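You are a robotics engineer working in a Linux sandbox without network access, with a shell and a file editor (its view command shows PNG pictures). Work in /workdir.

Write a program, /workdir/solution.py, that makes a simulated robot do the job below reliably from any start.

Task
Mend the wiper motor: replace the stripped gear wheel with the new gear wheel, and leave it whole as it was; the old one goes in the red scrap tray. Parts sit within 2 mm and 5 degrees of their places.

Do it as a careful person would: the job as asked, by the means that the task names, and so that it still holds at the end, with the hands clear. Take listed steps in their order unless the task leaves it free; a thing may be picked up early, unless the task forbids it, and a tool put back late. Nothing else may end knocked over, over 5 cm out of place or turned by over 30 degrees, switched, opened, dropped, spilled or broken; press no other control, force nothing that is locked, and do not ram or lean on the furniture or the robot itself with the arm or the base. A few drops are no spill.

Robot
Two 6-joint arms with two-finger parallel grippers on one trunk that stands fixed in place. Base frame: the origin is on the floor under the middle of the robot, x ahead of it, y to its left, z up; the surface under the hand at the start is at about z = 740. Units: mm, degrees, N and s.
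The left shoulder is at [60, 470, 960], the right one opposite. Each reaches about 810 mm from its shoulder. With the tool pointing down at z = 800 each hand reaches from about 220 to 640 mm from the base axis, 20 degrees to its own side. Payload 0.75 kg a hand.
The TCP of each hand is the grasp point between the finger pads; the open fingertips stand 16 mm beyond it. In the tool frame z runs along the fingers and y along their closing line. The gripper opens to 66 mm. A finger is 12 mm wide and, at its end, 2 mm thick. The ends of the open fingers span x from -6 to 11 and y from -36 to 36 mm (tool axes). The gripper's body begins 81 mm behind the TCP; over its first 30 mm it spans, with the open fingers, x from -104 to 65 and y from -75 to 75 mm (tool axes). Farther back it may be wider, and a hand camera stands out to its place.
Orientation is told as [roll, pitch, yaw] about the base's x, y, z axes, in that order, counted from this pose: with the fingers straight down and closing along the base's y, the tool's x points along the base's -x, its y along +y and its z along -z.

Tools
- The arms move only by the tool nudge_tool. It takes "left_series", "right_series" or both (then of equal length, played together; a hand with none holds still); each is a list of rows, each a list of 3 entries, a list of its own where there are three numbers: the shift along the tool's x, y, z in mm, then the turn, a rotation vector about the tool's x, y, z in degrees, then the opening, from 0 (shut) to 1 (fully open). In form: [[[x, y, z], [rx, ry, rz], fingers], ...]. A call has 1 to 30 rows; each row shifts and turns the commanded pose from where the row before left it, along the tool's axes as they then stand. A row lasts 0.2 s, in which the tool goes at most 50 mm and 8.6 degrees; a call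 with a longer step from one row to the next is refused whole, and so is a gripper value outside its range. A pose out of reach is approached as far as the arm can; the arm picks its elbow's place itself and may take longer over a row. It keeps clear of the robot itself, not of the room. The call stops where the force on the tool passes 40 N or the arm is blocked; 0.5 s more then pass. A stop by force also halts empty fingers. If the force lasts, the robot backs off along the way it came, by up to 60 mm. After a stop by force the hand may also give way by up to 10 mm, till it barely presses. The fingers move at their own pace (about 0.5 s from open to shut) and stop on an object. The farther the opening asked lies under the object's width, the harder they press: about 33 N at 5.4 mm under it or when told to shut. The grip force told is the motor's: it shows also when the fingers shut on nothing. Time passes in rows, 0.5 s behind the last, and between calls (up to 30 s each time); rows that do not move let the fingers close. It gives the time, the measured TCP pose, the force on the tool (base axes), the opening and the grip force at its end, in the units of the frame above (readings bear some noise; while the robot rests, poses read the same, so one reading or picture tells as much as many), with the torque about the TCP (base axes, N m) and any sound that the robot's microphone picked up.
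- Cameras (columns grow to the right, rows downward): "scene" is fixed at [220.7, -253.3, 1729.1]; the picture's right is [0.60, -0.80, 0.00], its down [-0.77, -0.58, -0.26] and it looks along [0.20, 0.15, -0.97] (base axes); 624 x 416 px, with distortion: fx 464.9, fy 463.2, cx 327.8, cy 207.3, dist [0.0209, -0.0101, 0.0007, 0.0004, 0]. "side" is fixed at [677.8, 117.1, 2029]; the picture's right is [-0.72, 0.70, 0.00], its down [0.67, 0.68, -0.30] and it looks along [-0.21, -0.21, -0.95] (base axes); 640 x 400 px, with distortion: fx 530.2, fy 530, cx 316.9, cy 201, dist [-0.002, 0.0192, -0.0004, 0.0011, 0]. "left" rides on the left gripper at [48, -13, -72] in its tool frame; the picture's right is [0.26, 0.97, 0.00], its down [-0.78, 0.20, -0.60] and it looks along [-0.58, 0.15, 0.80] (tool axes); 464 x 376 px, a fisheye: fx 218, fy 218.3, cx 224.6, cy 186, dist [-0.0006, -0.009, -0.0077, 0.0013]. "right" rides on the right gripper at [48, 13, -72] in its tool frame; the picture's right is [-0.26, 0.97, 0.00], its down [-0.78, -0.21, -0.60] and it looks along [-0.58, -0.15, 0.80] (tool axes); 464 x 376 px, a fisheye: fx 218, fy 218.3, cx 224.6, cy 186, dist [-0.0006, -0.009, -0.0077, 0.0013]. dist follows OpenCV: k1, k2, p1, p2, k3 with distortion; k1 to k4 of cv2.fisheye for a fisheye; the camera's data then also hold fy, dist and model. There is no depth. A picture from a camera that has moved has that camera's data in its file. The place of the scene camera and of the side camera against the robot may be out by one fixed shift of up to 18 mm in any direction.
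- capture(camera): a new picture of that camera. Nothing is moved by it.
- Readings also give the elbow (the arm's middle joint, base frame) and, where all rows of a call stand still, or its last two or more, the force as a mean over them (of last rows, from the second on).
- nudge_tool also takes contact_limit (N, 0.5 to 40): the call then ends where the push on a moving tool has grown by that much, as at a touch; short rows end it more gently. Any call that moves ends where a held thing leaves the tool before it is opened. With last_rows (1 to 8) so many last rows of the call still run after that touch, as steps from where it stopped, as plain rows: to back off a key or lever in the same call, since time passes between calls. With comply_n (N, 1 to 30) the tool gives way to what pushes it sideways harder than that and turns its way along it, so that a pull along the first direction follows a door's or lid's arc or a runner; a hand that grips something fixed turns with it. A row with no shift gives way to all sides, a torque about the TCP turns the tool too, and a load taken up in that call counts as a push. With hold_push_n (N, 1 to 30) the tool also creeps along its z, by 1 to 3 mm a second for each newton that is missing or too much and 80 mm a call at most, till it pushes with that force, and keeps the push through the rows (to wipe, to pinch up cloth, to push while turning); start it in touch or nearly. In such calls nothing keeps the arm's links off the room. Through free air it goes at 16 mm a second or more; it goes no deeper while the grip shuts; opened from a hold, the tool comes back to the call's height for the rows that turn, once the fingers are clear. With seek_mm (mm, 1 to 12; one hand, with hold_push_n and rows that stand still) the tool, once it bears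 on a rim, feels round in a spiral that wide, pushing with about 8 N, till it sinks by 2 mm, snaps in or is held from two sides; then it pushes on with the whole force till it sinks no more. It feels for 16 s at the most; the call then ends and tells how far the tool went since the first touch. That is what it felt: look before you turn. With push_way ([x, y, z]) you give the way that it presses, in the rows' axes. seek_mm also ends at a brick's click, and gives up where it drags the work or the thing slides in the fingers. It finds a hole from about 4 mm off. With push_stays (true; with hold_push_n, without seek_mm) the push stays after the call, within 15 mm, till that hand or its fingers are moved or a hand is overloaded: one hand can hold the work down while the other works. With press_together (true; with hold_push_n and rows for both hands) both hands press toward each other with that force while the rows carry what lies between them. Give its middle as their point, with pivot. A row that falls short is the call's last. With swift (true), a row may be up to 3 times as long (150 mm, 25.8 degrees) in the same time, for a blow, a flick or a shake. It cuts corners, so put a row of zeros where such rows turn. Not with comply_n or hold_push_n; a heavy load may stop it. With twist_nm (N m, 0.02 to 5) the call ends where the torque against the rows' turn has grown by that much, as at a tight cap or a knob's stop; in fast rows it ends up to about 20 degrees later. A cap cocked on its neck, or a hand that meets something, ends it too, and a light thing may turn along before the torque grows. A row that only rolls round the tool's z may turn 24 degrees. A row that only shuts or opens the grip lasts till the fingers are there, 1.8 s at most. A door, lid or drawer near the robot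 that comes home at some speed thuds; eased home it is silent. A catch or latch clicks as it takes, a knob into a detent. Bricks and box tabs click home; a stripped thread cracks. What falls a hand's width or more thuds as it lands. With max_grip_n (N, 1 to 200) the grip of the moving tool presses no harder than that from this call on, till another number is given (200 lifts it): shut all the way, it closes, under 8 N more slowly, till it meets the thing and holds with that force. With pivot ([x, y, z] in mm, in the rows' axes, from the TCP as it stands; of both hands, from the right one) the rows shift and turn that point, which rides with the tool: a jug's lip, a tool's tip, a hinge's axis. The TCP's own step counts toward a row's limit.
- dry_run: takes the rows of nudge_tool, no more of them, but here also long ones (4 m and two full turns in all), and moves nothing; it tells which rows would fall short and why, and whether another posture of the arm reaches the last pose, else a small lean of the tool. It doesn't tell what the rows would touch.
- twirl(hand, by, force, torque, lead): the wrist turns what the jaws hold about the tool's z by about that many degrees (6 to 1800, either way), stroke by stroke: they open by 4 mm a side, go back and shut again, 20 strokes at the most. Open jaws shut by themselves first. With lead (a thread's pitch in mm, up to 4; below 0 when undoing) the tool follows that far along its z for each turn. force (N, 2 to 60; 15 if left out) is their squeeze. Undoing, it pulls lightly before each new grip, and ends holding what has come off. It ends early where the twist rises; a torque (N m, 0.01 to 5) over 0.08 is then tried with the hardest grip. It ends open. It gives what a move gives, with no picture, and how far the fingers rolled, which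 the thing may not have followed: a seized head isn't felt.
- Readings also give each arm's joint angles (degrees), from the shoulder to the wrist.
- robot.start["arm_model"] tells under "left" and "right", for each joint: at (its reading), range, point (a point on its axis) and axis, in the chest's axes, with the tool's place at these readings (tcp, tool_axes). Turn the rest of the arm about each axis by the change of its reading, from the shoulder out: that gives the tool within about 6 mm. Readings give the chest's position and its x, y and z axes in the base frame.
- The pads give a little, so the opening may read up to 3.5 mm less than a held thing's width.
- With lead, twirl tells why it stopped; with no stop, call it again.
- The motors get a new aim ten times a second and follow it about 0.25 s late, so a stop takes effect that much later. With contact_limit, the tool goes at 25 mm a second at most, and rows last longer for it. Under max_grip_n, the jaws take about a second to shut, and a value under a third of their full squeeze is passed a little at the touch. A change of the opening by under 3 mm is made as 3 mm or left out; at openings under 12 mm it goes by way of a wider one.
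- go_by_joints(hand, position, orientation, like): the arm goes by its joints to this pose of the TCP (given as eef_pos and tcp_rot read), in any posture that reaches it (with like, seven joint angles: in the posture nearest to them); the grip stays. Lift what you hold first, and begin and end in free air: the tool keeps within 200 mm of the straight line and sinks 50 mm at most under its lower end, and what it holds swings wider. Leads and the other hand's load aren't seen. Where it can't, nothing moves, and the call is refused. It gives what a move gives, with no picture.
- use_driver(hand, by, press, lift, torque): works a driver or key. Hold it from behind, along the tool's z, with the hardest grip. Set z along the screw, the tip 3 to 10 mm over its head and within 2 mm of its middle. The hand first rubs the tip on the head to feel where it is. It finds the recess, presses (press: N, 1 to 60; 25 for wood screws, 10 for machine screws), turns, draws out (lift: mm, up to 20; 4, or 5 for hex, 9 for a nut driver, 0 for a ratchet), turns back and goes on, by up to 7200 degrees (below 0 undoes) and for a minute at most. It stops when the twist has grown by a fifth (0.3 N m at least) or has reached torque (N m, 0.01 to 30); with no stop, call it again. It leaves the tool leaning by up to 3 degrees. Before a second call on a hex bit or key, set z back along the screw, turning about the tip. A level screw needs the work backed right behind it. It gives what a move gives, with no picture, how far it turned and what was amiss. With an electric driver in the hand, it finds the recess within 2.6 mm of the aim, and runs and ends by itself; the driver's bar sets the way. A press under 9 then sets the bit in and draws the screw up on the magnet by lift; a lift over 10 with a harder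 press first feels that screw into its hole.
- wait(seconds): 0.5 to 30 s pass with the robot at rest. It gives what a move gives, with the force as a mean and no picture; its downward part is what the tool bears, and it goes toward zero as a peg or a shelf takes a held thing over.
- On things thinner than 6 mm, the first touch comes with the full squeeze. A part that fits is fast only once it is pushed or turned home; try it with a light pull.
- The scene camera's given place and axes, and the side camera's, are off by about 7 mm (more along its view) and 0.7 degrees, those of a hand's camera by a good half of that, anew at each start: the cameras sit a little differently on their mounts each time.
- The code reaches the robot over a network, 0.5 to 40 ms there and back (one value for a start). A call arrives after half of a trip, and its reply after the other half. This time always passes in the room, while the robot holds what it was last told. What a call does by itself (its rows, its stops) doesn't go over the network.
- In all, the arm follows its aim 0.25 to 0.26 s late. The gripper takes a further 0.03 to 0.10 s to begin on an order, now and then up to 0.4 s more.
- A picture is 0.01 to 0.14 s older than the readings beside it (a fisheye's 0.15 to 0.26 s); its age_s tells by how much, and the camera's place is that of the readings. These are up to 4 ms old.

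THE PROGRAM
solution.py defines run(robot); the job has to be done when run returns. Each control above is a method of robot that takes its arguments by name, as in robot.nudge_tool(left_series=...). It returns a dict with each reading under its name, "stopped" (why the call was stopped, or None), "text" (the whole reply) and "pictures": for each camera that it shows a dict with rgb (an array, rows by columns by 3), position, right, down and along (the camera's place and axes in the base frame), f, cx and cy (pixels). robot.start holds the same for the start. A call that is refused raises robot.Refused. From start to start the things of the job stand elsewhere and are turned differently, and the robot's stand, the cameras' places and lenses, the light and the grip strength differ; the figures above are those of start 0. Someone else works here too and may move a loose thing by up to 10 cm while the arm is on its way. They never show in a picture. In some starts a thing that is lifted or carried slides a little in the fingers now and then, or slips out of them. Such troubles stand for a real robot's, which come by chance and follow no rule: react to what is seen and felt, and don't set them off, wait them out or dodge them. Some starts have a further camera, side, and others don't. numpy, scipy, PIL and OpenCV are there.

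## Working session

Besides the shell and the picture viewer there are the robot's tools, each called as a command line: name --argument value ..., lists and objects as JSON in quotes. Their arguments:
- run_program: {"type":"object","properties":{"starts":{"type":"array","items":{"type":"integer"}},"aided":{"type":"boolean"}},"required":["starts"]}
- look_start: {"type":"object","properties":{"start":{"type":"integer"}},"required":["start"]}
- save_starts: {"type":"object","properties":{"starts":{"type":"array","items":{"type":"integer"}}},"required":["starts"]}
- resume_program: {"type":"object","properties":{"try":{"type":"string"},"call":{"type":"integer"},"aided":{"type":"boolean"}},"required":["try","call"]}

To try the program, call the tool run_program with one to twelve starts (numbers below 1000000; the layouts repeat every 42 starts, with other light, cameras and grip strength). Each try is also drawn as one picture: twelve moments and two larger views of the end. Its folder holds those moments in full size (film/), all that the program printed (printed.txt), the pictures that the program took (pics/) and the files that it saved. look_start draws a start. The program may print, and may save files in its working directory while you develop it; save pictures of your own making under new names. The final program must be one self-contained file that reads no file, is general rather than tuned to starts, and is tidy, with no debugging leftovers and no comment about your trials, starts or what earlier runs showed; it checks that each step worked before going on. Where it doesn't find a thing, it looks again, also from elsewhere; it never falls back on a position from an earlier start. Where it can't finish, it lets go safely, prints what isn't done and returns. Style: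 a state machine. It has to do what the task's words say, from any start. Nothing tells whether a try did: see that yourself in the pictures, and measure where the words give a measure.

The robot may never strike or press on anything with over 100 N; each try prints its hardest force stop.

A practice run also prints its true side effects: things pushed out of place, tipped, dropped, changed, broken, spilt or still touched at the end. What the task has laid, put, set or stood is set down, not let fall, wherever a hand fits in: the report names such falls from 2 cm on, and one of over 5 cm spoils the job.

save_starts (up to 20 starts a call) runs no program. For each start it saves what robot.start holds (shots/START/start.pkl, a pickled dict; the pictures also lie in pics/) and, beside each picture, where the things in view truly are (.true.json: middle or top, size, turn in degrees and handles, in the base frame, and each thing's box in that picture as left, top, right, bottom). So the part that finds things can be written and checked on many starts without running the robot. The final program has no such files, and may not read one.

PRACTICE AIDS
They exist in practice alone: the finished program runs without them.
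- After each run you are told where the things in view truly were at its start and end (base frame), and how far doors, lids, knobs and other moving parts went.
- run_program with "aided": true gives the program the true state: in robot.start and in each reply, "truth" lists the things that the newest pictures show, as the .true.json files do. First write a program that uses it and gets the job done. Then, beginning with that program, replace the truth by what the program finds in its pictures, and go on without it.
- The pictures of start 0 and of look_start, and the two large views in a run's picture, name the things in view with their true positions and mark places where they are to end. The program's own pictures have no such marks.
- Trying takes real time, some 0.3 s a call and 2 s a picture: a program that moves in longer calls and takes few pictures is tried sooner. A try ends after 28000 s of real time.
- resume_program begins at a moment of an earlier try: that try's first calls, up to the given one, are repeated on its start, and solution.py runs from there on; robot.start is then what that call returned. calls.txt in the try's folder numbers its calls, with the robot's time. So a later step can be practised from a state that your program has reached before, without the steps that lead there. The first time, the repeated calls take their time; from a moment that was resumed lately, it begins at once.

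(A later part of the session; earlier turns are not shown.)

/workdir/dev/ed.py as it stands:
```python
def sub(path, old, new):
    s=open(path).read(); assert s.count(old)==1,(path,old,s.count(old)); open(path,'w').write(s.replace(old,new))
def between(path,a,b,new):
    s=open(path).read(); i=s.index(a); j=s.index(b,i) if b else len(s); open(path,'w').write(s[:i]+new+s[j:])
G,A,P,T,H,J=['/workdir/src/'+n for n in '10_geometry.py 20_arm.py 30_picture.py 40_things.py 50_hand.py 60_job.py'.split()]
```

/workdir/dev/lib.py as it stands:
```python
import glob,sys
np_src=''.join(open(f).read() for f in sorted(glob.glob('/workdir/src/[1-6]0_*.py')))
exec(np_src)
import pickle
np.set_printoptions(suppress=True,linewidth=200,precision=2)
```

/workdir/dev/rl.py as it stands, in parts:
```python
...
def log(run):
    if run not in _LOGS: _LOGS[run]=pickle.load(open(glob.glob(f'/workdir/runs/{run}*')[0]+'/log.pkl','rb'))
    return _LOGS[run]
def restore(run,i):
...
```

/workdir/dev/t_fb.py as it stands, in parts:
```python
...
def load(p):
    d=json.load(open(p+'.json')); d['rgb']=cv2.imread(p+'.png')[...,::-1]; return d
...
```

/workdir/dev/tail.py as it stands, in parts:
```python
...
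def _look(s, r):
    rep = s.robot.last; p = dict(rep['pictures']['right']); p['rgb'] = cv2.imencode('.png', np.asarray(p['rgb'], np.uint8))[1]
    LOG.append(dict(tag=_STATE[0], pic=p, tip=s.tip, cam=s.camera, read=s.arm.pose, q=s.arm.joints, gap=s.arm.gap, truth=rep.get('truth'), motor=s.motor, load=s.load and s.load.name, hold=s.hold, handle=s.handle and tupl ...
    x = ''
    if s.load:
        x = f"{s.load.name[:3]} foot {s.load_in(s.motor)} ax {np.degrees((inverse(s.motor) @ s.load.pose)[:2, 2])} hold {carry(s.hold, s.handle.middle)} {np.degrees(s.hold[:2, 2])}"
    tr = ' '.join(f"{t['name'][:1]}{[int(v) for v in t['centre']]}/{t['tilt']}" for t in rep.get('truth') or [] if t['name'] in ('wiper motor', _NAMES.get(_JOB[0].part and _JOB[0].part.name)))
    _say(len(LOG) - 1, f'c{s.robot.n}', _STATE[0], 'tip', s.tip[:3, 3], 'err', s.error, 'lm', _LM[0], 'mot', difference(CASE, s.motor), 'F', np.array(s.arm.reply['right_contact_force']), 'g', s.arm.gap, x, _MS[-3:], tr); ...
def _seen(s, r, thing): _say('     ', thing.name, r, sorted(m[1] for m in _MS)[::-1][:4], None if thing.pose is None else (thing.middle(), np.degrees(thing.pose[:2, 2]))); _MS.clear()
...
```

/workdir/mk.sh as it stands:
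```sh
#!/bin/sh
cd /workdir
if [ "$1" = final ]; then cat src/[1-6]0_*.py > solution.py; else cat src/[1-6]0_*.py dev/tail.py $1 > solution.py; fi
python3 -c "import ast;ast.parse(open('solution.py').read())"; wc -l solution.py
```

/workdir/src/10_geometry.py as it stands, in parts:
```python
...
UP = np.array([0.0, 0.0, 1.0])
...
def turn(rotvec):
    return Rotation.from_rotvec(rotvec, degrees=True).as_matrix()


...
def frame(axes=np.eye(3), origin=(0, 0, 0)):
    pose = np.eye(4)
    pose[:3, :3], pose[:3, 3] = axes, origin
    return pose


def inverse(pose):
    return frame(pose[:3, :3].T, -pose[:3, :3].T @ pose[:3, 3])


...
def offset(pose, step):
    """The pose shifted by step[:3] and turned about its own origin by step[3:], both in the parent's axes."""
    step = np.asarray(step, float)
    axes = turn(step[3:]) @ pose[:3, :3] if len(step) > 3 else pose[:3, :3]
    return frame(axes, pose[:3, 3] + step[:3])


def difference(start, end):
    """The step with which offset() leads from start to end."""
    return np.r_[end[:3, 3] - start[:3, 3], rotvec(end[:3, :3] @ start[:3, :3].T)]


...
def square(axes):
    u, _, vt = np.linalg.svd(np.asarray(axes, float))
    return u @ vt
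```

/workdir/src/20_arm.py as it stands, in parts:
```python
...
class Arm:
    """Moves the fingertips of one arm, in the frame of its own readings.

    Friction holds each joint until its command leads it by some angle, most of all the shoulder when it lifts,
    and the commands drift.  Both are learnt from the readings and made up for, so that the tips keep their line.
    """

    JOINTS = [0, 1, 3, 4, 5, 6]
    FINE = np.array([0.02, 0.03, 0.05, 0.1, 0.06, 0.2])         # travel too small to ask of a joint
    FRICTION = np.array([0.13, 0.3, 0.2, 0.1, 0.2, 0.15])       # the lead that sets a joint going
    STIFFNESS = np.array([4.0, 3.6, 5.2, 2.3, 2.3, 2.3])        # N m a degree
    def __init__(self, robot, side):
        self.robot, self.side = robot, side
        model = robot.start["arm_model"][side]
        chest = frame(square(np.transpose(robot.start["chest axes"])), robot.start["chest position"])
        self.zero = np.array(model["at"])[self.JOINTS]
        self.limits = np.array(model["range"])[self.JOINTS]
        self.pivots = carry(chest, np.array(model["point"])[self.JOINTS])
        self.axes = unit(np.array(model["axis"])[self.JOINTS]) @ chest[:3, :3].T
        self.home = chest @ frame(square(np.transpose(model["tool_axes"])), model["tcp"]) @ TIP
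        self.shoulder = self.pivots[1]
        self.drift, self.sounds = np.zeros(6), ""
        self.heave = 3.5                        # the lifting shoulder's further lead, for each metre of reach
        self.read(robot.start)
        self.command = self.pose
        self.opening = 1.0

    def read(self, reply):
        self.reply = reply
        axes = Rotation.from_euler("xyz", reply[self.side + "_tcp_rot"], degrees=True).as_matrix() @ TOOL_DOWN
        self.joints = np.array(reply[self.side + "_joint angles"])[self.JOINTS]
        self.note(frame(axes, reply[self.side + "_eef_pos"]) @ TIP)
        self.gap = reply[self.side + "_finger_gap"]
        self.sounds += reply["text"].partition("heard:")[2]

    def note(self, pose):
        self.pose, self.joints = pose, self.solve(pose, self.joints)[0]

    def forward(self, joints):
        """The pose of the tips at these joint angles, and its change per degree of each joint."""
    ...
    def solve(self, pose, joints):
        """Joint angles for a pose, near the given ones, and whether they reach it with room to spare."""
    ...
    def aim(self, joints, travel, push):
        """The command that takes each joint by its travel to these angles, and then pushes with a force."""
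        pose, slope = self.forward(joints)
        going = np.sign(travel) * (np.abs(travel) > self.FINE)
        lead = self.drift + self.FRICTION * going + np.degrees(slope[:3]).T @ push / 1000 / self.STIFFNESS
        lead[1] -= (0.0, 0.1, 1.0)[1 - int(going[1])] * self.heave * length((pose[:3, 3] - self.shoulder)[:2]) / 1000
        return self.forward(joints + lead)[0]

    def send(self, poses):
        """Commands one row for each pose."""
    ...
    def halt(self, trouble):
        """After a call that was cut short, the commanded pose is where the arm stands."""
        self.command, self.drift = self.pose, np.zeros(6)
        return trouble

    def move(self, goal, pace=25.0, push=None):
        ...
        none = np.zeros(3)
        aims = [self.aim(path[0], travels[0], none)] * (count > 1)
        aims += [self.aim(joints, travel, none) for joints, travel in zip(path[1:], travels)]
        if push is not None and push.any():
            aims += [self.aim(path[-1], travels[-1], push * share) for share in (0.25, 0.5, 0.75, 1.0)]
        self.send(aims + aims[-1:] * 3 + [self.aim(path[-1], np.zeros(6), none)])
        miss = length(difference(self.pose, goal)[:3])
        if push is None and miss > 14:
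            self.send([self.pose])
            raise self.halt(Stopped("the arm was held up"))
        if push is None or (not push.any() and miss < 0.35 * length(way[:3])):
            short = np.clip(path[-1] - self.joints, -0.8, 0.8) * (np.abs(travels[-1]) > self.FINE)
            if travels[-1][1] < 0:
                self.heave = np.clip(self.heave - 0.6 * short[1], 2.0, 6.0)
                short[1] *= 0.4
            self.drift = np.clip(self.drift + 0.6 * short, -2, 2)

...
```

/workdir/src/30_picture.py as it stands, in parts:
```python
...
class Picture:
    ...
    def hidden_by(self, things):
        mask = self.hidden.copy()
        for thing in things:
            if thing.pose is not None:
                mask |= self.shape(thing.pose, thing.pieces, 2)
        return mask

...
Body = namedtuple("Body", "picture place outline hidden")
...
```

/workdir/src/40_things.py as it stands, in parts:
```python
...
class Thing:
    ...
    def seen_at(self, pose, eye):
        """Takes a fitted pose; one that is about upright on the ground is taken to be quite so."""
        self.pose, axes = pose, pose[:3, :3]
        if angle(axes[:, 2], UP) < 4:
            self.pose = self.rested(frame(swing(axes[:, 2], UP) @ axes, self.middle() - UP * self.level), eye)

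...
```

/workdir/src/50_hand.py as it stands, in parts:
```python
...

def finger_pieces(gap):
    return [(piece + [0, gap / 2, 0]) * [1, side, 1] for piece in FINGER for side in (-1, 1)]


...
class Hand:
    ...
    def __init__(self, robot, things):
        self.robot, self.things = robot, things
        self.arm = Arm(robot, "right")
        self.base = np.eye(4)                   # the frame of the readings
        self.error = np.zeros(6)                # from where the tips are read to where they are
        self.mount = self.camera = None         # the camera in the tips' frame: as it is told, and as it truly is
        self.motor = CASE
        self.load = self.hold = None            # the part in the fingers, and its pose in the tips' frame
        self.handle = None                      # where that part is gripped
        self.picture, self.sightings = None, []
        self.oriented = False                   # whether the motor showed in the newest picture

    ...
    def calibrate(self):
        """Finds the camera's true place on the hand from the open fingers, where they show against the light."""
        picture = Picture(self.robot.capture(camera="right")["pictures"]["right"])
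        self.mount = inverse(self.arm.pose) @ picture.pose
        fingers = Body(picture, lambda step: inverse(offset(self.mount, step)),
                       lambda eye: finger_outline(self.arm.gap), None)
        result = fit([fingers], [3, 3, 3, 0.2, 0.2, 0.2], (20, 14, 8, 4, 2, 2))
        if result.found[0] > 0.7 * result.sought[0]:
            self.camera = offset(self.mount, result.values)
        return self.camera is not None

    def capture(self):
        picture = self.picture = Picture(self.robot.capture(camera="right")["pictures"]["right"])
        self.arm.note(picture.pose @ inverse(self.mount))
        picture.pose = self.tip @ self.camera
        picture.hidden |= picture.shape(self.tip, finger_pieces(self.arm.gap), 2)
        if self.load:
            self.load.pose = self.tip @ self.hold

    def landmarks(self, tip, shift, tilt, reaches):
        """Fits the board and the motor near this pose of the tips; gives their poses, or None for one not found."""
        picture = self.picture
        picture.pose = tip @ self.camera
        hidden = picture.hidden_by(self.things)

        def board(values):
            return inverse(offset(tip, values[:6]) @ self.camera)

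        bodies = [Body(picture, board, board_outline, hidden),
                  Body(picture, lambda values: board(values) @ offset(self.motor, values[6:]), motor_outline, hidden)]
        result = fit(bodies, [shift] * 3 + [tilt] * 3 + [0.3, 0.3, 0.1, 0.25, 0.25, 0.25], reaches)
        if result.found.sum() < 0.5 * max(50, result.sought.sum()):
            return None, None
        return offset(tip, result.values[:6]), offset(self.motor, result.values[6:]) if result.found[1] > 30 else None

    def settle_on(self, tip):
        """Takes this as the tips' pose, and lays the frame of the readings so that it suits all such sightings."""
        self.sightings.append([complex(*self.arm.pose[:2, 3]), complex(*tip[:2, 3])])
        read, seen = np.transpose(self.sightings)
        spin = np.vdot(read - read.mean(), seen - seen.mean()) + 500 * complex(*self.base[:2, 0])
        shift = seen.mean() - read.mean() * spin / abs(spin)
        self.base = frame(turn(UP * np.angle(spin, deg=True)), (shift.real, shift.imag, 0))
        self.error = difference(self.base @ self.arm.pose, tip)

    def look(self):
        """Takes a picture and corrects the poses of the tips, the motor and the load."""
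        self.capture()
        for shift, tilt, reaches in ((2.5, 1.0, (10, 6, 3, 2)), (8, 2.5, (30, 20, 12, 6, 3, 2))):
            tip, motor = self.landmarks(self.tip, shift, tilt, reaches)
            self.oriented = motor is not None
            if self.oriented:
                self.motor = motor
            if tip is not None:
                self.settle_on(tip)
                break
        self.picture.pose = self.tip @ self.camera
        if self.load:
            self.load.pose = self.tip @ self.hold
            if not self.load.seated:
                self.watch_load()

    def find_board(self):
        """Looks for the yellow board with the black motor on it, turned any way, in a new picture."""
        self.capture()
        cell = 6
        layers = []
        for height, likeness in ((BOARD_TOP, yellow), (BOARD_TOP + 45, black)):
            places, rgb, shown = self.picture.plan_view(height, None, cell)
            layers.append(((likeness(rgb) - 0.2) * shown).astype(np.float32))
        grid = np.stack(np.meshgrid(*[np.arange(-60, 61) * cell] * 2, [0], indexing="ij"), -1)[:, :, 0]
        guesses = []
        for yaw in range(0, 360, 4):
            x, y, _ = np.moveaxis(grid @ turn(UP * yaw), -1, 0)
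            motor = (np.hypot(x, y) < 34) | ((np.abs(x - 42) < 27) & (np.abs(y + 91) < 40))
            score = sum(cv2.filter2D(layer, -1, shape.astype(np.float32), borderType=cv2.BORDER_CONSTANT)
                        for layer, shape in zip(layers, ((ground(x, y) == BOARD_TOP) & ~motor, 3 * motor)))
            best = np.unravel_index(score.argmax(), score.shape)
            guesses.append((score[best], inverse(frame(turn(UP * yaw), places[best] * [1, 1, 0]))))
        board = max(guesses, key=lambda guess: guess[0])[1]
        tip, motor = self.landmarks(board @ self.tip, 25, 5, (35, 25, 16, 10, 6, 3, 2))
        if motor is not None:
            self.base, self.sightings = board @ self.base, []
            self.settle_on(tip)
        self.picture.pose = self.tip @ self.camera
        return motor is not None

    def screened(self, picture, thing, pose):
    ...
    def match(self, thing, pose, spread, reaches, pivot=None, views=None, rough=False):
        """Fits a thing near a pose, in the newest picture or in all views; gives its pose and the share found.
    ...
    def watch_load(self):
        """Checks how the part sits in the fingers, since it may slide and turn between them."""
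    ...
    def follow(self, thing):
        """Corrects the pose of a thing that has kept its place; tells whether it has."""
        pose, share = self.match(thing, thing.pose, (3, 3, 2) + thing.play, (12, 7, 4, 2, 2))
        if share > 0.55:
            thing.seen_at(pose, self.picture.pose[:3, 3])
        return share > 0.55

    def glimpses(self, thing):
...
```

View /workdir/dev/a.png

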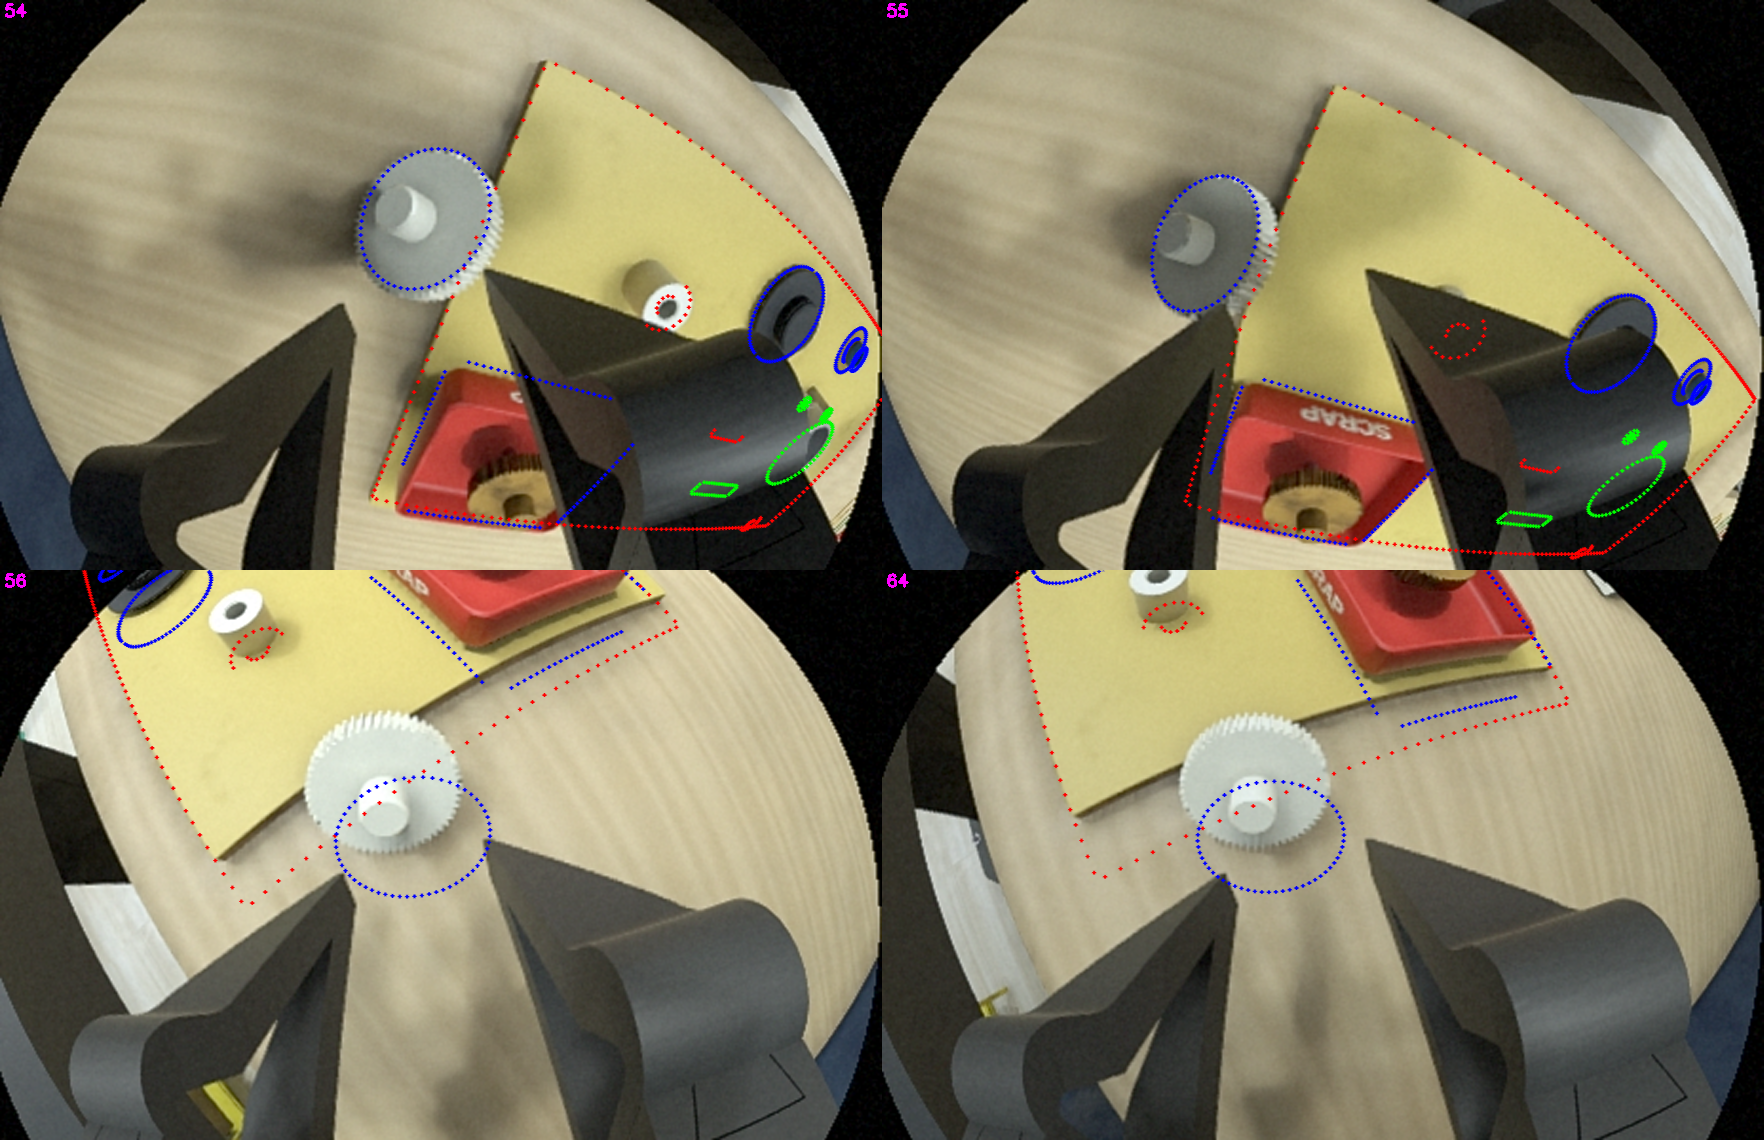

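```bash
cd /workdir && cat > dev/t_lm3.py <<'E'
exec(open('/workdir/dev/rl.py').read())
_f=fit; last=[None]
def fit(*a):
    last[0]=_f(*a); return last[0]
for x in (56,59,61,64):
    J,H,e=restore('019_start37',int(x)); P=H.picture; t0=H.tip
    for shift, tilt, reaches in ((8,2.5,(30,)),(8,5,(40,)),(8,5,(40,30,20,12,6,3,2)),(12,6,(40,40,30,20,12,6,3,2)),(25,5,(35,25,16,10,6,3,2))):
        tip,motor=H.landmarks(t0,shift,tilt,reaches); r=last[0]
        t=offset(t0,r.values[:6]); err=difference(H.base@H.arm.pose,t)
        print(x,shift,tilt,r.found,r.sought,np.round(r.values[:6],1),'err',np.round(err,1),'tool',np.round(t[:3,:3].T@err[:3],1),np.round(t[:3,:3].T@err[3:],1))
for run in ('019_start37','019_start9'):
  for i,e in enumerate(log(run)):
    if i%4 or i>60: continue
    err=difference(e['base']@e['read'],e['tip']); R=e['tip'][:3,:3]
    print(i,e['tag'],np.round(e['q']),np.round(err,1),np.round(R.T@err[:3],1),np.round(R.T@err[3:],1))
E
python3 dev/t_lm3.py
```

```text
56 8 2.5 [26  0] [78  0] [-1.1 -4.6 -2.  -0.8  0.4 -0.1] err [-2.4 -5.6  0.2 -0.2 -2.3 -3.9] tool [-5.   0.2 -3.5] [-4.   0.1  2.2]
56 8 5 [26  0] [78  0] [ -0.7 -10.   -2.7  -5.3   1.1   1.2] err [ -2.  -11.   -0.5  -4.7  -1.7  -2.5] tool [-10.1   2.3  -4.4] [-3.8 -4.1  0. ]
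56 8 5 [54  0] [61  0] [  0.3 -21.4  -3.9  -2.8   1.1   1. ] err [ -1.  -22.4  -1.7  -2.2  -1.7  -2.8] tool [-19.6   7.5  -8.2] [-3.3 -1.8  1. ]
56 12 6 [54  0] [61  0] [  0.1 -21.5  -4.2  -2.6   1.    1. ] err [ -1.2 -22.5  -2.   -2.1  -1.7  -2.8] tool [-19.8   7.4  -8.1] [-3.4 -1.7  1. ]
56 25 5 [54  0] [62  0] [ -0.  -21.6  -4.5  -2.5   1.    0.9] err [ -1.3 -22.6  -2.2  -2.   -1.7  -2.9] tool [-20.1   7.3  -8. ] [-3.4 -1.6  1. ]
59 8 2.5 [26  0] [78  0] [-1.1 -4.9 -2.5 -0.9  0.3  0.1] err [-3.3 -6.4 -0.8 -0.4 -1.6 -3.9] tool [-6.5 -0.3 -3.4] [-3.6 -0.2  2.4]
59 8 5 [26  0] [78  0] [-0.4 -8.3 -2.  -4.1  0.8  0.9] err [-2.7 -9.8 -0.3 -3.5 -1.3 -3. ] tool [-8.9  1.5 -4.6] [-3.5 -3.1  0.9]
59 8 5 [53  0] [60  0] [ -0.5 -21.7  -4.5  -2.7   0.7   0.9] err [ -2.8 -23.2  -2.7  -2.1  -1.4  -3.1] tool [-21.    6.6  -8.4] [-3.3 -1.8  1.3]
59 12 6 [53  0] [60  0] [ -0.7 -21.8  -4.9  -2.5   0.6   0.9] err [ -3.  -23.3  -3.2  -1.9  -1.4  -3.1] tool [-21.3   6.4  -8.2] [-3.2 -1.7  1.4]
59 25 5 [53  0] [60  0] [ -0.8 -21.9  -5.3  -2.4   0.6   0.8] err [ -3.1 -23.4  -3.5  -1.8  -1.4  -3.1] tool [-21.6   6.3  -8. ] [-3.3 -1.5  1.4]
61 8 2.5 [28  0] [77  0] [-0.9 -2.2 -2.4 -0.7  0.1  0.2] err [-0.6  0.6 -4.8 -0.4 -0.2 -4.1] tool [-2.3 -1.4  4.1] [-2.5 -0.8  3.2]
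61 8 5 [28  0] [77  0] [-0.7 -6.9 -1.9 -3.4  0.5  1. ] err [-0.4 -4.  -4.3 -3.2  0.1 -3.3] tool [-5.5  0.7  1.9] [-2.4 -3.4  1.9]
61 8 5 [54  0] [60  0] [ -1.7 -25.5   1.3  -2.9  -1.2   1.1] err [ -1.4 -22.7  -1.1  -2.6  -1.7  -3.2] tool [-19.4   7.5  -9.1] [-3.7 -2.2  1.2]
61 12 6 [54  0] [60  0] [ -1.8 -25.6   1.2  -2.8  -1.3   1.1] err [ -1.5 -22.8  -1.2  -2.5  -1.7  -3.2] tool [-19.6   7.5  -9.1] [-3.7 -2.1  1.2]
61 25 5 [54  0] [60  0] [ -1.8 -25.7   1.   -2.7  -1.3   1. ] err [ -1.6 -22.9  -1.4  -2.4  -1.7  -3.2] tool [-19.8   7.4  -9. ] [-3.7 -2.   1.2]
64 8 2.5 [8 0] [72  0] [ 1.7 -1.3 -1.5 -0.7 -0.3 -1.2] err [-0.6  5.  -4.   2.1 -4.1 -1.8] tool [ 2.4 -2.8  5.3] [-4.5  2.   0.3]
64 8 5 [12  0] [72  0] [ 0.2 -6.8 -1.8 -4.5  0.2 -1.2] err [-2.1 -0.5 -4.3 -1.8 -3.7 -1.6] tool [-2.2 -3.4  2.6] [-4.  -1.7 -0.8]
64 8 5 [25  0] [44  0] [ -2.9 -20.5  -1.1  -8.3  -0.3  -1.6] err [ -5.3 -14.2  -3.6  -5.5  -4.2  -1.9] tool [-14.4  -4.4  -3.9] [-4.5 -5.3 -2. ]
64 12 6 [40  0] [53  0] [  1.8 -28.6   1.7  -4.5   2.2  -2.4] err [ -0.5 -22.3  -0.8  -1.8  -1.8  -2.9] tool [-20.5   2.9  -8.4] [-2.9 -2.3  1.1]
64 25 5 [40  0] [53  0] [  1.5 -29.2   0.8  -4.    2.1  -2.5] err [ -0.8 -22.9  -1.8  -1.3  -1.8  -3. ] tool [-21.4   2.6  -8.1] [-3.  -1.9  1.3]
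0 find_motor [49. 10. 95. -1. 75.  0.] [ 0.   0.   2.5  3.3 -1.7  4.2] [-0.1  0.  -2.5] [-1.2 -3.6 -4.1]
4 find_things [ 24.   9. 122.  -1.  52.   2.] [ 1.5 -3.1  1.3  2.2 -2.9 -1. ] [-0.2 -3.5 -1.3] [-0.8 -3.5  1. ]
8 grasp [55. 44. 68.  1. 56. -5.] [-0.5  1.2  5.7  3.5 -1.4 -0.2] [-2.2  1.1 -5.3] [-0.5 -3.7  0.3]
12 grasp [55. 45. 68.  2. 56. -5.] [-0.1  0.8  5.7  3.5 -1.4 -0.3] [-2.1  0.6 -5.3] [-0.4 -3.7  0.4]
16 draw_out [55. 45. 67.  1. 58. -5.] [ 0.   1.2  5.7  3.4 -1.3 -0.3] [-2.4  0.7 -5.3] [-0.5 -3.6  0.4]
20 park [ 58.  23. 101.  -1.  47.  -2.] [-1.6  0.6  5.5  3.4 -1.2 -0.4] [-1.   1.7 -5.4] [-0.6 -3.6  0.5]
24 approach [55. 42. 70.  1. 57. -5.] [ 0.   0.2  5.8  3.5 -1.4 -0.2] [-1.7  0.1 -5.5] [-0.4 -3.7  0.3]
28 draw_out [55. 45. 67.  2. 57. -6.] [ 0.1  0.2  5.8  3.4 -1.6 -0.3] [-1.7  0.2 -5.5] [-0.3 -3.7  0.3]
32 park [68. 51. 66. -7. 53. 21.] [-2.7  1.9  6.1  3.8 -0.4  0.1] [-1.3  3.3 -5.9] [-2.1 -3.2  0.4]
36 grasp [55. 45. 69.  2. 55. -5.] [ 0.4  0.2  5.9  3.5 -1.4 -0.4] [-1.9 -0.2 -5.6] [-0.4 -3.7  0.4]
40 grasp [55. 46. 68.  2. 55. -5.] [ 0.4 -0.   5.8  3.5 -1.4 -0.4] [-1.7 -0.3 -5.6] [-0.5 -3.8  0.4]
44 draw_out [55. 43. 66.  2. 60. -6.] [ 0.3 -0.5  5.9  3.3 -1.5 -0.3] [-1.2 -0.4 -5.7] [-0.3 -3.6  0.3]
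48 scrap [32. 29. 97. -2. 46.  4.] [ 2.1 -3.7  4.5  2.4 -2.7 -0.5] [-0.9 -4.2 -4.4] [-0.7 -3.5  0.6]
52 approach [ 24.   9. 123.  -2.  52.   2.] [ 1.4 -3.4  1.5  2.  -2.8 -0.7] [-0.  -3.7 -1.4] [-0.8 -3.4  0.7]
56 approach [  9.  -2. 151.  73.  25.  52.] [-1.3 -1.   2.3  0.6 -2.6 -3.9] [ 0.1 -0.4 -2.8] [-4.   1.   2.2]
60 approach [ 29.   8. 124.   0.  51.  -4.] [ 1.4 -0.7  3.2  2.1 -2.5 -0.8] [-0.8 -1.3 -3.2] [-0.4 -3.2  0.7]
0 find_motor [49. 10. 95. -0. 75. -0.] [-0.   0.   2.2 -1.3  0.8 -0.9] [ 0.  -0.  -2.2] [0.2 1.5 0.9]
4 find_things [60. 11. 94. -1. 74.  4.] [ 0.1 -0.2  3.2 -1.3  0.7  3.7] [ 0.1 -0.3 -3.2] [ 0.1  1.5 -3.7]
8 find_things [37. 29. 85. -0. 65.  4.] [-1.1  1.1  2.  -1.4  1.5  3.5] [ 0.3  1.5 -2. ] [ 0.2  2.  -3.5]
12 grasp [56. 42. 73.  2. 48. -1.] [-0.2  0.8  1.2 -1.6  0.1  3.2] [-0.9  0.6 -1. ] [-0.2  1.4 -3.2]
16 park [ 59.  29. 108.   1.  27.   2.] [-0.4  0.6  2.2 -1.8  0.2  3.2] [-0.9  0.7 -2. ] [-0.2  1.7 -3.3]
20 grasp [56. 42. 74.  2. 48. -2.] [ 0.1  0.6  1.4 -1.6  0.2  3.1] [-0.9  0.2 -1.2] [-0.3  1.5 -3.1]
24 draw_out [56. 41. 73.  2. 49. -1.] [-0.3 -0.1  1.4 -1.6  0.2  3.2] [-0.2  0.3 -1.4] [-0.2  1.6 -3.2]
28 park [68. 48. 72. -4. 43. 14.] [ 0.4 -0.3  2.4 -1.7  0.2  3.3] [-0.7 -0.5 -2.3] [-0.3  1.6 -3.4]
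32 grasp [56. 43. 73.  2. 47. -1.] [-0.2  0.4  1.2 -1.6  0.2  3.2] [-0.6  0.4 -1.1] [-0.2  1.5 -3.2]
36 draw_out [56. 41. 73.  2. 50. -1.] [ 0.4  0.2  1.4 -1.6  0.1  3.1] [-0.7 -0.2 -1.3] [-0.1  1.4 -3.2]
40 scrap [ 33.  23. 101.  -1.  41.   8.] [-0.6  0.4  0.4 -1.7  1.2  3.3] [ 0.2  0.7 -0.4] [ 0.1  1.9 -3.4]
44 approach [ 34.   3. 132.   0.  43.   3.] [-1.2  0.   2.1 -1.   1.5  3.2] [ 1.   0.7 -2.1] [ 0.   1.8 -3.2]
48 grasp [ -4.  25. 140.  71.  53. -86.] [-0.5  3.7  5.8  1.2 -2.   3.1] [-1.9  6.6 -0.8] [-1.3  0.7 -3.6]
52 line_up [55. 42. 61.  2. 65. -1.] [-0.1 -0.9  2.2 -1.6  0.2  3.3] [ 0.5 -0.3 -2.3] [ 0.1  1.5 -3.4]
56 insert [56. 41. 70.  2. 53. -1.] [-0.2 -0.1  1.6 -1.5  0.2  3.3] [-0.2  0.2 -1.6] [-0.2  1.4 -3.3]
60 insert [56. 42. 70.  2. 52. -1.] [-0.2 -0.7  1.7 -1.8  0.1  3.3] [ 0.3 -0.1 -1.9] [-0.1  1.6 -3.4]
```

```bash
cd /workdir && cat > dev/t_off.py <<'E'
exec(open('/workdir/dev/rl.py').read())
from scipy.optimize import least_squares
def study(run,start,train,test,fix={}):
    class R: start=None
    R.start=pickle.load(open(f'/workdir/shots/{start}/start.pkl','rb')); arm=Arm(R,'right'); L=log(run)
    def pred(v,e):
        return frame(turn(UP*v[2]),(v[0],v[1],0))@arm.forward(e['q']+v[3:9])[0]@frame(turn(v[9:12]))
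    def tip(i):
        e=L[i]; return offset(e['tip'],fix[i]) if i in fix else e['tip']
    b=L[train[-1]]['base']; v0=np.r_[b[:2,3],np.degrees(np.arctan2(b[1,0],b[0,0])),np.zeros(9)]
    def res(v): return np.r_[np.concatenate([difference(pred(v,L[i]),tip(i))/[1,1,1,.3,.3,.3] for i in train])/np.sqrt(max(1,len(train)/6)),v[3:9]/2,v[9:]/0.3]
    v=least_squares(res,v0,loss='soft_l1').x; print(run,'base',v[:3],'off',v[3:9],v[9:])
    for i in test: print('  ',i,np.round(L[i]['q']),'joint',np.round(difference(pred(v,L[i]),tip(i)),1),'plain',np.round(difference(b@L[i]['read'],tip(i)),1))
study('019_start37',37,list(range(1,52)),[1,2,4,8,20,32,48,52,55,56,59],{56:[0.1,-21.5,-4.2,-2.6,1,1],59:[-0.7,-21.8,-4.9,-2.5,.6,.9]})
study('019_start9',9,list(range(3,44)),[3,4,8,16,28,40,44,45,46,47,48,49,50,52])
E
python3 dev/t_off.py
```

```text
019_start37 base [-386.44   -9.92   -0.25] off [-0.   -0.35  0.    0.98 -3.24 -0.68] [-0.09 -0.03 -0.01]
   1 [ 52.   2. 105.  -1.  76.   5.] joint [-0.6  0.8  0.4 -0.1 -0.1 -0. ] plain [-3.1  2.1  2.   3.4 -1.5 -0.2]
   2 [57. 25. 79. -1. 80.  3.] joint [ 0.7 -0.4  0.2  0.1  0.1 -0. ] plain [-1.6  1.   2.3  3.7 -1.  -0.1]
   4 [ 24.   9. 122.  -1.  52.   2.] joint [-0.2  0.3 -0.2 -0.1  0.  -0. ] plain [ 1.7 -3.1  1.3  2.1 -2.9 -0.6]
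   8 [55. 44. 68.  1. 56. -5.] joint [-0.4 -0.  -0.4  0.1  0.   0.1] plain [-0.4  0.4  5.7  3.5 -1.4 -0.3]
   20 [ 58.  23. 101.  -1.  47.  -2.] joint [-0.3 -0.4  0.6 -0.   0.1  0. ] plain [-1.6  0.8  5.5  3.4 -1.2 -0.4]
   32 [68. 51. 66. -7. 53. 21.] joint [ 0.1 -0.3  0.4  0.1  0.1  0.1] plain [-2.8  2.3  6.1  3.8 -0.4  0. ]
   48 [32. 29. 97. -2. 46.  4.] joint [-0.2 -0.3 -0.2 -0.2 -0.1 -0.1] plain [ 1.8 -3.5  4.5  2.4 -2.7 -0.5]
   52 [ 24.   9. 123.  -2.  52.   2.] joint [-0.2 -0.   0.1 -0.2  0.1 -0.1] plain [ 1.6 -3.5  1.5  2.  -2.8 -0.6]
   55 [ 37.   8. 123.  -0.  52.   0.] joint [-0.3  0.4  3.  -0.4  0.  -0. ] plain [ 0.4 -0.6  4.4  2.4 -2.4 -0.6]
   56 [  9.  -2. 151.  73.  25.  52.] joint [-1.  -2.6 -1.7  0.2  0.2 -0.2] plain [ -0.8 -22.7  -1.9  -2.1  -1.7  -2.7]
   59 [  9.  -2. 152.  78.  25.  47.] joint [-1.9 -2.9 -2.4  0.4  0.3 -0.5] plain [ -2.6 -23.6  -3.2  -1.9  -1.4  -3. ]
019_start9 base [-373.94   -9.45    0.25] off [ 0.   -0.23 -0.16 -0.21  1.67 -2.93] [-0.22  0.27 -0.04]
   3 [ 60.  18. 106.  -1.  55.   4.] joint [-0.   0.3  0.5  0.   0.2  0.1] plain [ 0.7 -0.4  2.8 -1.3  1.   3.3]
   4 [60. 11. 94. -1. 74.  4.] joint [ 0.5  0.1  0.7  0.  -0.1  0. ] plain [ 1.  -1.3  3.2 -1.3  0.7  3.2]
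   8 [37. 29. 85. -0. 65.  4.] joint [-0.1 -0.5 -0.7 -0.4  0.3  0.2] plain [-0.9  0.2  2.  -1.4  1.5  3.4]
   16 [ 59.  29. 108.   1.  27.   2.] joint [-0.8  0.2  1.2 -0.1  0.1  0. ] plain [-0.4  0.4  2.2 -1.8  0.2  3.3]
   28 [68. 48. 72. -4. 43. 14.] joint [-0.7 -0.   0.8  0.1  0.4  0.3] plain [ 0.4 -0.5  2.4 -1.7  0.2  3.4]
   40 [ 33.  23. 101.  -1.  41.   8.] joint [ 0.4 -0.8 -0.9 -0.3  0.3  0.2] plain [-0.4  0.4  0.4 -1.7  1.2  3.4]
   44 [ 34.   3. 132.   0.  43.   3.] joint [-0.7 -0.8  0.4 -0.2  0.2 -0. ] plain [-1.2  0.   2.1 -1.   1.5  3.2]
   45 [ 41.   2. 132.  -1.  44.   4.] joint [-1.1 -0.2  0.3 -0.   0.3 -0. ] plain [-1.2  0.   2.1 -1.   1.5  3.2]
   46 [ -6.  14. 143.  68.  57. -83.] joint [-2.6 -1.9 -2.5  0.3  0.6 -0.1] plain [-1.4  5.   2.7  1.7 -1.5  3. ]
   47 [ -6.  22. 140.  67.  54. -83.] joint [-3.1 -2.4 -0.6 -0.4  0.   0.1] plain [-1.4  4.7  4.6  1.3 -1.9  3.2]
   48 [ -4.  25. 140.  71.  53. -86.] joint [-3.3 -3.1  0.4 -0.6  0.   0.1] plain [-1.1  4.2  5.8  1.2 -2.   3. ]
   49 [ -3.  26. 140.  73.  52. -87.] joint [-3.5 -4.4  0.6 -0.5 -0.2  0.1] plain [-1.2  2.9  6.1  1.2 -2.2  3. ]
   50 [ -3.  26. 140.  73.  52. -87.] joint [-3.3 -4.6  1.2 -0.5 -0.8  0.2] plain [-1.   2.6  6.7  1.2 -2.8  3.1]
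   52 [55. 42. 61.  2. 65. -1.] joint [ 0.3 -0.2  0.1 -0.1 -0.2 -0.1] plain [-0.  -0.6  2.2 -1.6  0.2  3.1]
```

```bash
cd /workdir && python3 - <<'E'
exec(open('dev/ed.py').read())
sub(A,'''    """Moves the fingertips of one arm, in the frame of its own readings.
''','''    """Moves the fingertips of one arm, in the robot's base frame.
''')
sub(A,'''        self.drift, self.sounds = np.zeros(6), ""
''','''        self.bias = np.zeros(6)                 # from each joint's reading to its true angle
        self.drift, self.sounds = np.zeros(6), ""
''')
sub(A,'''        self.command = self.pose
        self.opening = 1.0
''','''        self.command, self.opening = self.told, 1.0
''')
sub(A,'''    def note(self, pose):
        self.pose, self.joints = pose, self.solve(pose, self.joints)[0]
''','''    def note(self, told):
        """Takes the pose of the tips as the motors tell it, and corrects it."""
        self.told, self.joints = told, self.solve(told, self.joints)[0] + self.bias
        self.pose = self.forward(self.joints)[0]
''')
sub(A,"return self.forward(joints + lead)[0]","return self.forward(joints - self.bias + lead)[0]")
sub(A,"self.command, self.drift = self.pose, np.zeros(6)","self.command, self.drift = self.told, np.zeros(6)")
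sub(A,"self.send([self.pose])","self.send([self.told])")
sub(H,'''        self.base = np.eye(4)                   # the frame of the readings
        self.error = np.zeros(6)                # from where the tips are read to where they are
''','''        self.base = np.eye(4)                   # the robot's base frame
        self.doubt = np.diag(np.square([0, 0, 0, 0.3, 0.4, 0.4, 2.5, 2.5, 2.5]))    # of its x, y, yaw and joints
        self.error = np.zeros(6)                # from where the arm puts the tips to where they were seen
''')
sub(H,"        self.picture, self.sightings = None, []\n","        self.picture = None\n")
sub(H,"self.mount = inverse(self.arm.pose) @ picture.pose","self.mount = inverse(self.arm.told) @ picture.pose")
between(H,"    def landmarks(self","    def find_board(self",'''    def landmarks(self, tip, shift, tilt, reaches):
        """Fits the board and the motor to the newest picture, near this pose of the tips."""
        picture = self.picture
        picture.pose = tip @ self.camera
        hidden = picture.hidden_by(self.things)

        def board(values):
            return inverse(offset(tip, values[:6]) @ self.camera)

        bodies = [Body(picture, board, board_outline, hidden),
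                  Body(picture, lambda values: board(values) @ offset(self.motor, values[6:]), motor_outline, hidden)]
        values, found, sought = fit(bodies, [shift] * 3 + [tilt] * 3 + [0.3, 0.3, 0.1, 0.25, 0.25, 0.25], reaches)
        share = found.sum() / max(50, sought.sum())
        motor = offset(self.motor, values[6:]) if share > 0.5 and found[1] > 30 else None
        return Sighting(offset(tip, values[:6]), motor, share)

    def learn(self, tip):
        """Corrects the robot's stand and the bias of its joints by a sighting of the tips: a Kalman filter's step."""
        arm, axes = self.arm, self.base[:3, :3]
        spin = np.r_[np.radians(np.cross(UP, tip[:3, 3] - self.base[:3, 3])), UP]
        slope = np.column_stack([np.eye(6, 2), spin, np.kron(np.eye(2), axes) @ arm.forward(arm.joints)[1]])
        self.doubt[:3, :3] += np.diag([0.05, 0.05, 0.001])
        gain = self.doubt @ slope.T @ np.linalg.inv(slope @ self.doubt @ slope.T + np.diag([2.0] * 3 + [0.2] * 3))
        x, y, yaw, *bias = gain @ difference(self.base @ arm.pose, tip)
        self.doubt -= gain @ slope @ self.doubt
        self.base, arm.bias = offset(self.base, (x, y, 0, 0, 0, yaw)), arm.bias + bias
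        arm.note(arm.told)

    def settle_on(self, sighting):
        self.oriented = sighting.motor is not None
        if self.oriented:
            self.motor = sighting.motor
            self.learn(sighting.tip)
        if sighting.share > 0.35:
            self.error = difference(self.base @ self.arm.pose, sighting.tip)
        self.picture.pose = self.tip @ self.camera

    def look(self):
        """Takes a picture and corrects the poses of the tips, the motor and the load."""
        self.capture()
        sighting = self.landmarks(self.tip, 2.5, 1.0, (10, 6, 3, 2))
        if sighting.share < 0.6:
            farther = self.landmarks(self.tip, 15, 3, FAR_REACHES)
            sighting = farther if farther.share > max(0.5, sighting.share + 0.15) else sighting
        self.settle_on(sighting)
        if self.load:
            self.load.pose = self.tip @ self.hold
            if not self.load.seated:
                self.watch_load()

''')
sub(H,'''        tip, motor = self.landmarks(board @ self.tip, 25, 5, (35, 25, 16, 10, 6, 3, 2))
        if motor is not None:
            self.base, self.sightings = board @ self.base, []
            self.settle_on(tip)
        self.picture.pose = self.tip @ self.camera
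        return motor is not None
''','''        sighting = self.landmarks(board @ self.tip, 25, 5, FAR_REACHES)
        if sighting.motor is None:
            return False
        self.base = board @ self.base
        self.doubt[:3, :3] += np.diag(np.square([50, 50, 10]))
        self.settle_on(sighting)
        return True
''')
sub(H,'''

def finger_pieces(gap):''','''FAR_REACHES = (35, 25, 16, 10, 6, 3, 2)

# The pose of the tips in a picture, that of the motor if it shows, and the share of the landmarks that was found.
Sighting = namedtuple("Sighting", "tip motor share")


def finger_pieces(gap):''')
sub(H,'''        pose, share = self.match(thing, thing.pose, (3, 3, 2) + thing.play, (12, 7, 4, 2, 2))
        if share > 0.55:
            thing.seen_at(pose, self.picture.pose[:3, 3])
        return share > 0.55
''','''        for shift, reaches in ((3, (12, 7, 4, 2, 2)), (8, FAR_REACHES[1:])):
            pose, share = self.match(thing, thing.pose, (shift, shift, 0.7 * shift) + thing.play, reaches)
            if share > 0.55:
                thing.seen_at(pose, self.picture.pose[:3, 3])
                return True
        return False
''')
sub('dev/tail.py',"'err', s.error,","'err', s.error, 'bias', s.arm.bias,")
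E
sed -i 's/s\/ err \\\[\[^\]\]\*\\\]\/\/;/s\/ err \\[[^]]*\\]\/\/; s\/ bias \\[[^]]*\\]\/\/;/' dev/tv.sh; cat dev/tv.sh; grep -n "self.motor\b" src/50_hand.py | head -20; ./mk.sh
```

```text
#!/bin/sh
# compact trace: tv.sh run from to
W=400 /workdir/dev/tr.sh $1 $2 $3 all | grep -v '^== \(plan\|grasp\)' | sed 's/ p [0-9.]* push None.*//; s/ drift.*//; s/ w\[.*\]\/[0-9]*//; s/ err \[[^]]*\]//; s/ bias \[[^]]*\]//; s/ mot \[[^]]*\]//; s/ c[0-9]* / /; s/array//g; s/\(push -\?[0-9]*\)\.[0-9]*/\1/' | awk '/^ miss/{m=$0;next}{print $0 m; m=""}' | cut -c1-${W:-230}
38:        self.motor = CASE
82:                  Body(picture, lambda values: board(values) @ offset(self.motor, values[6:]), motor_outline, hidden)]
85:        motor = offset(self.motor, values[6:]) if share > 0.5 and found[1] > 30 else None
103:            self.motor = sighting.motor
153:        x, y, z = carry(inverse(self.motor), thing.middle(pose))
155:            hidden |= 1 - picture.shape(self.motor, [ring((0, 0, RIM), 30.5, 36).points])
206:                  | picture.shape(np.eye(4), BOARD_PIECES, 2) | picture.shape(self.motor, MOTOR_PIECES, 2))
1521 solution.py
```

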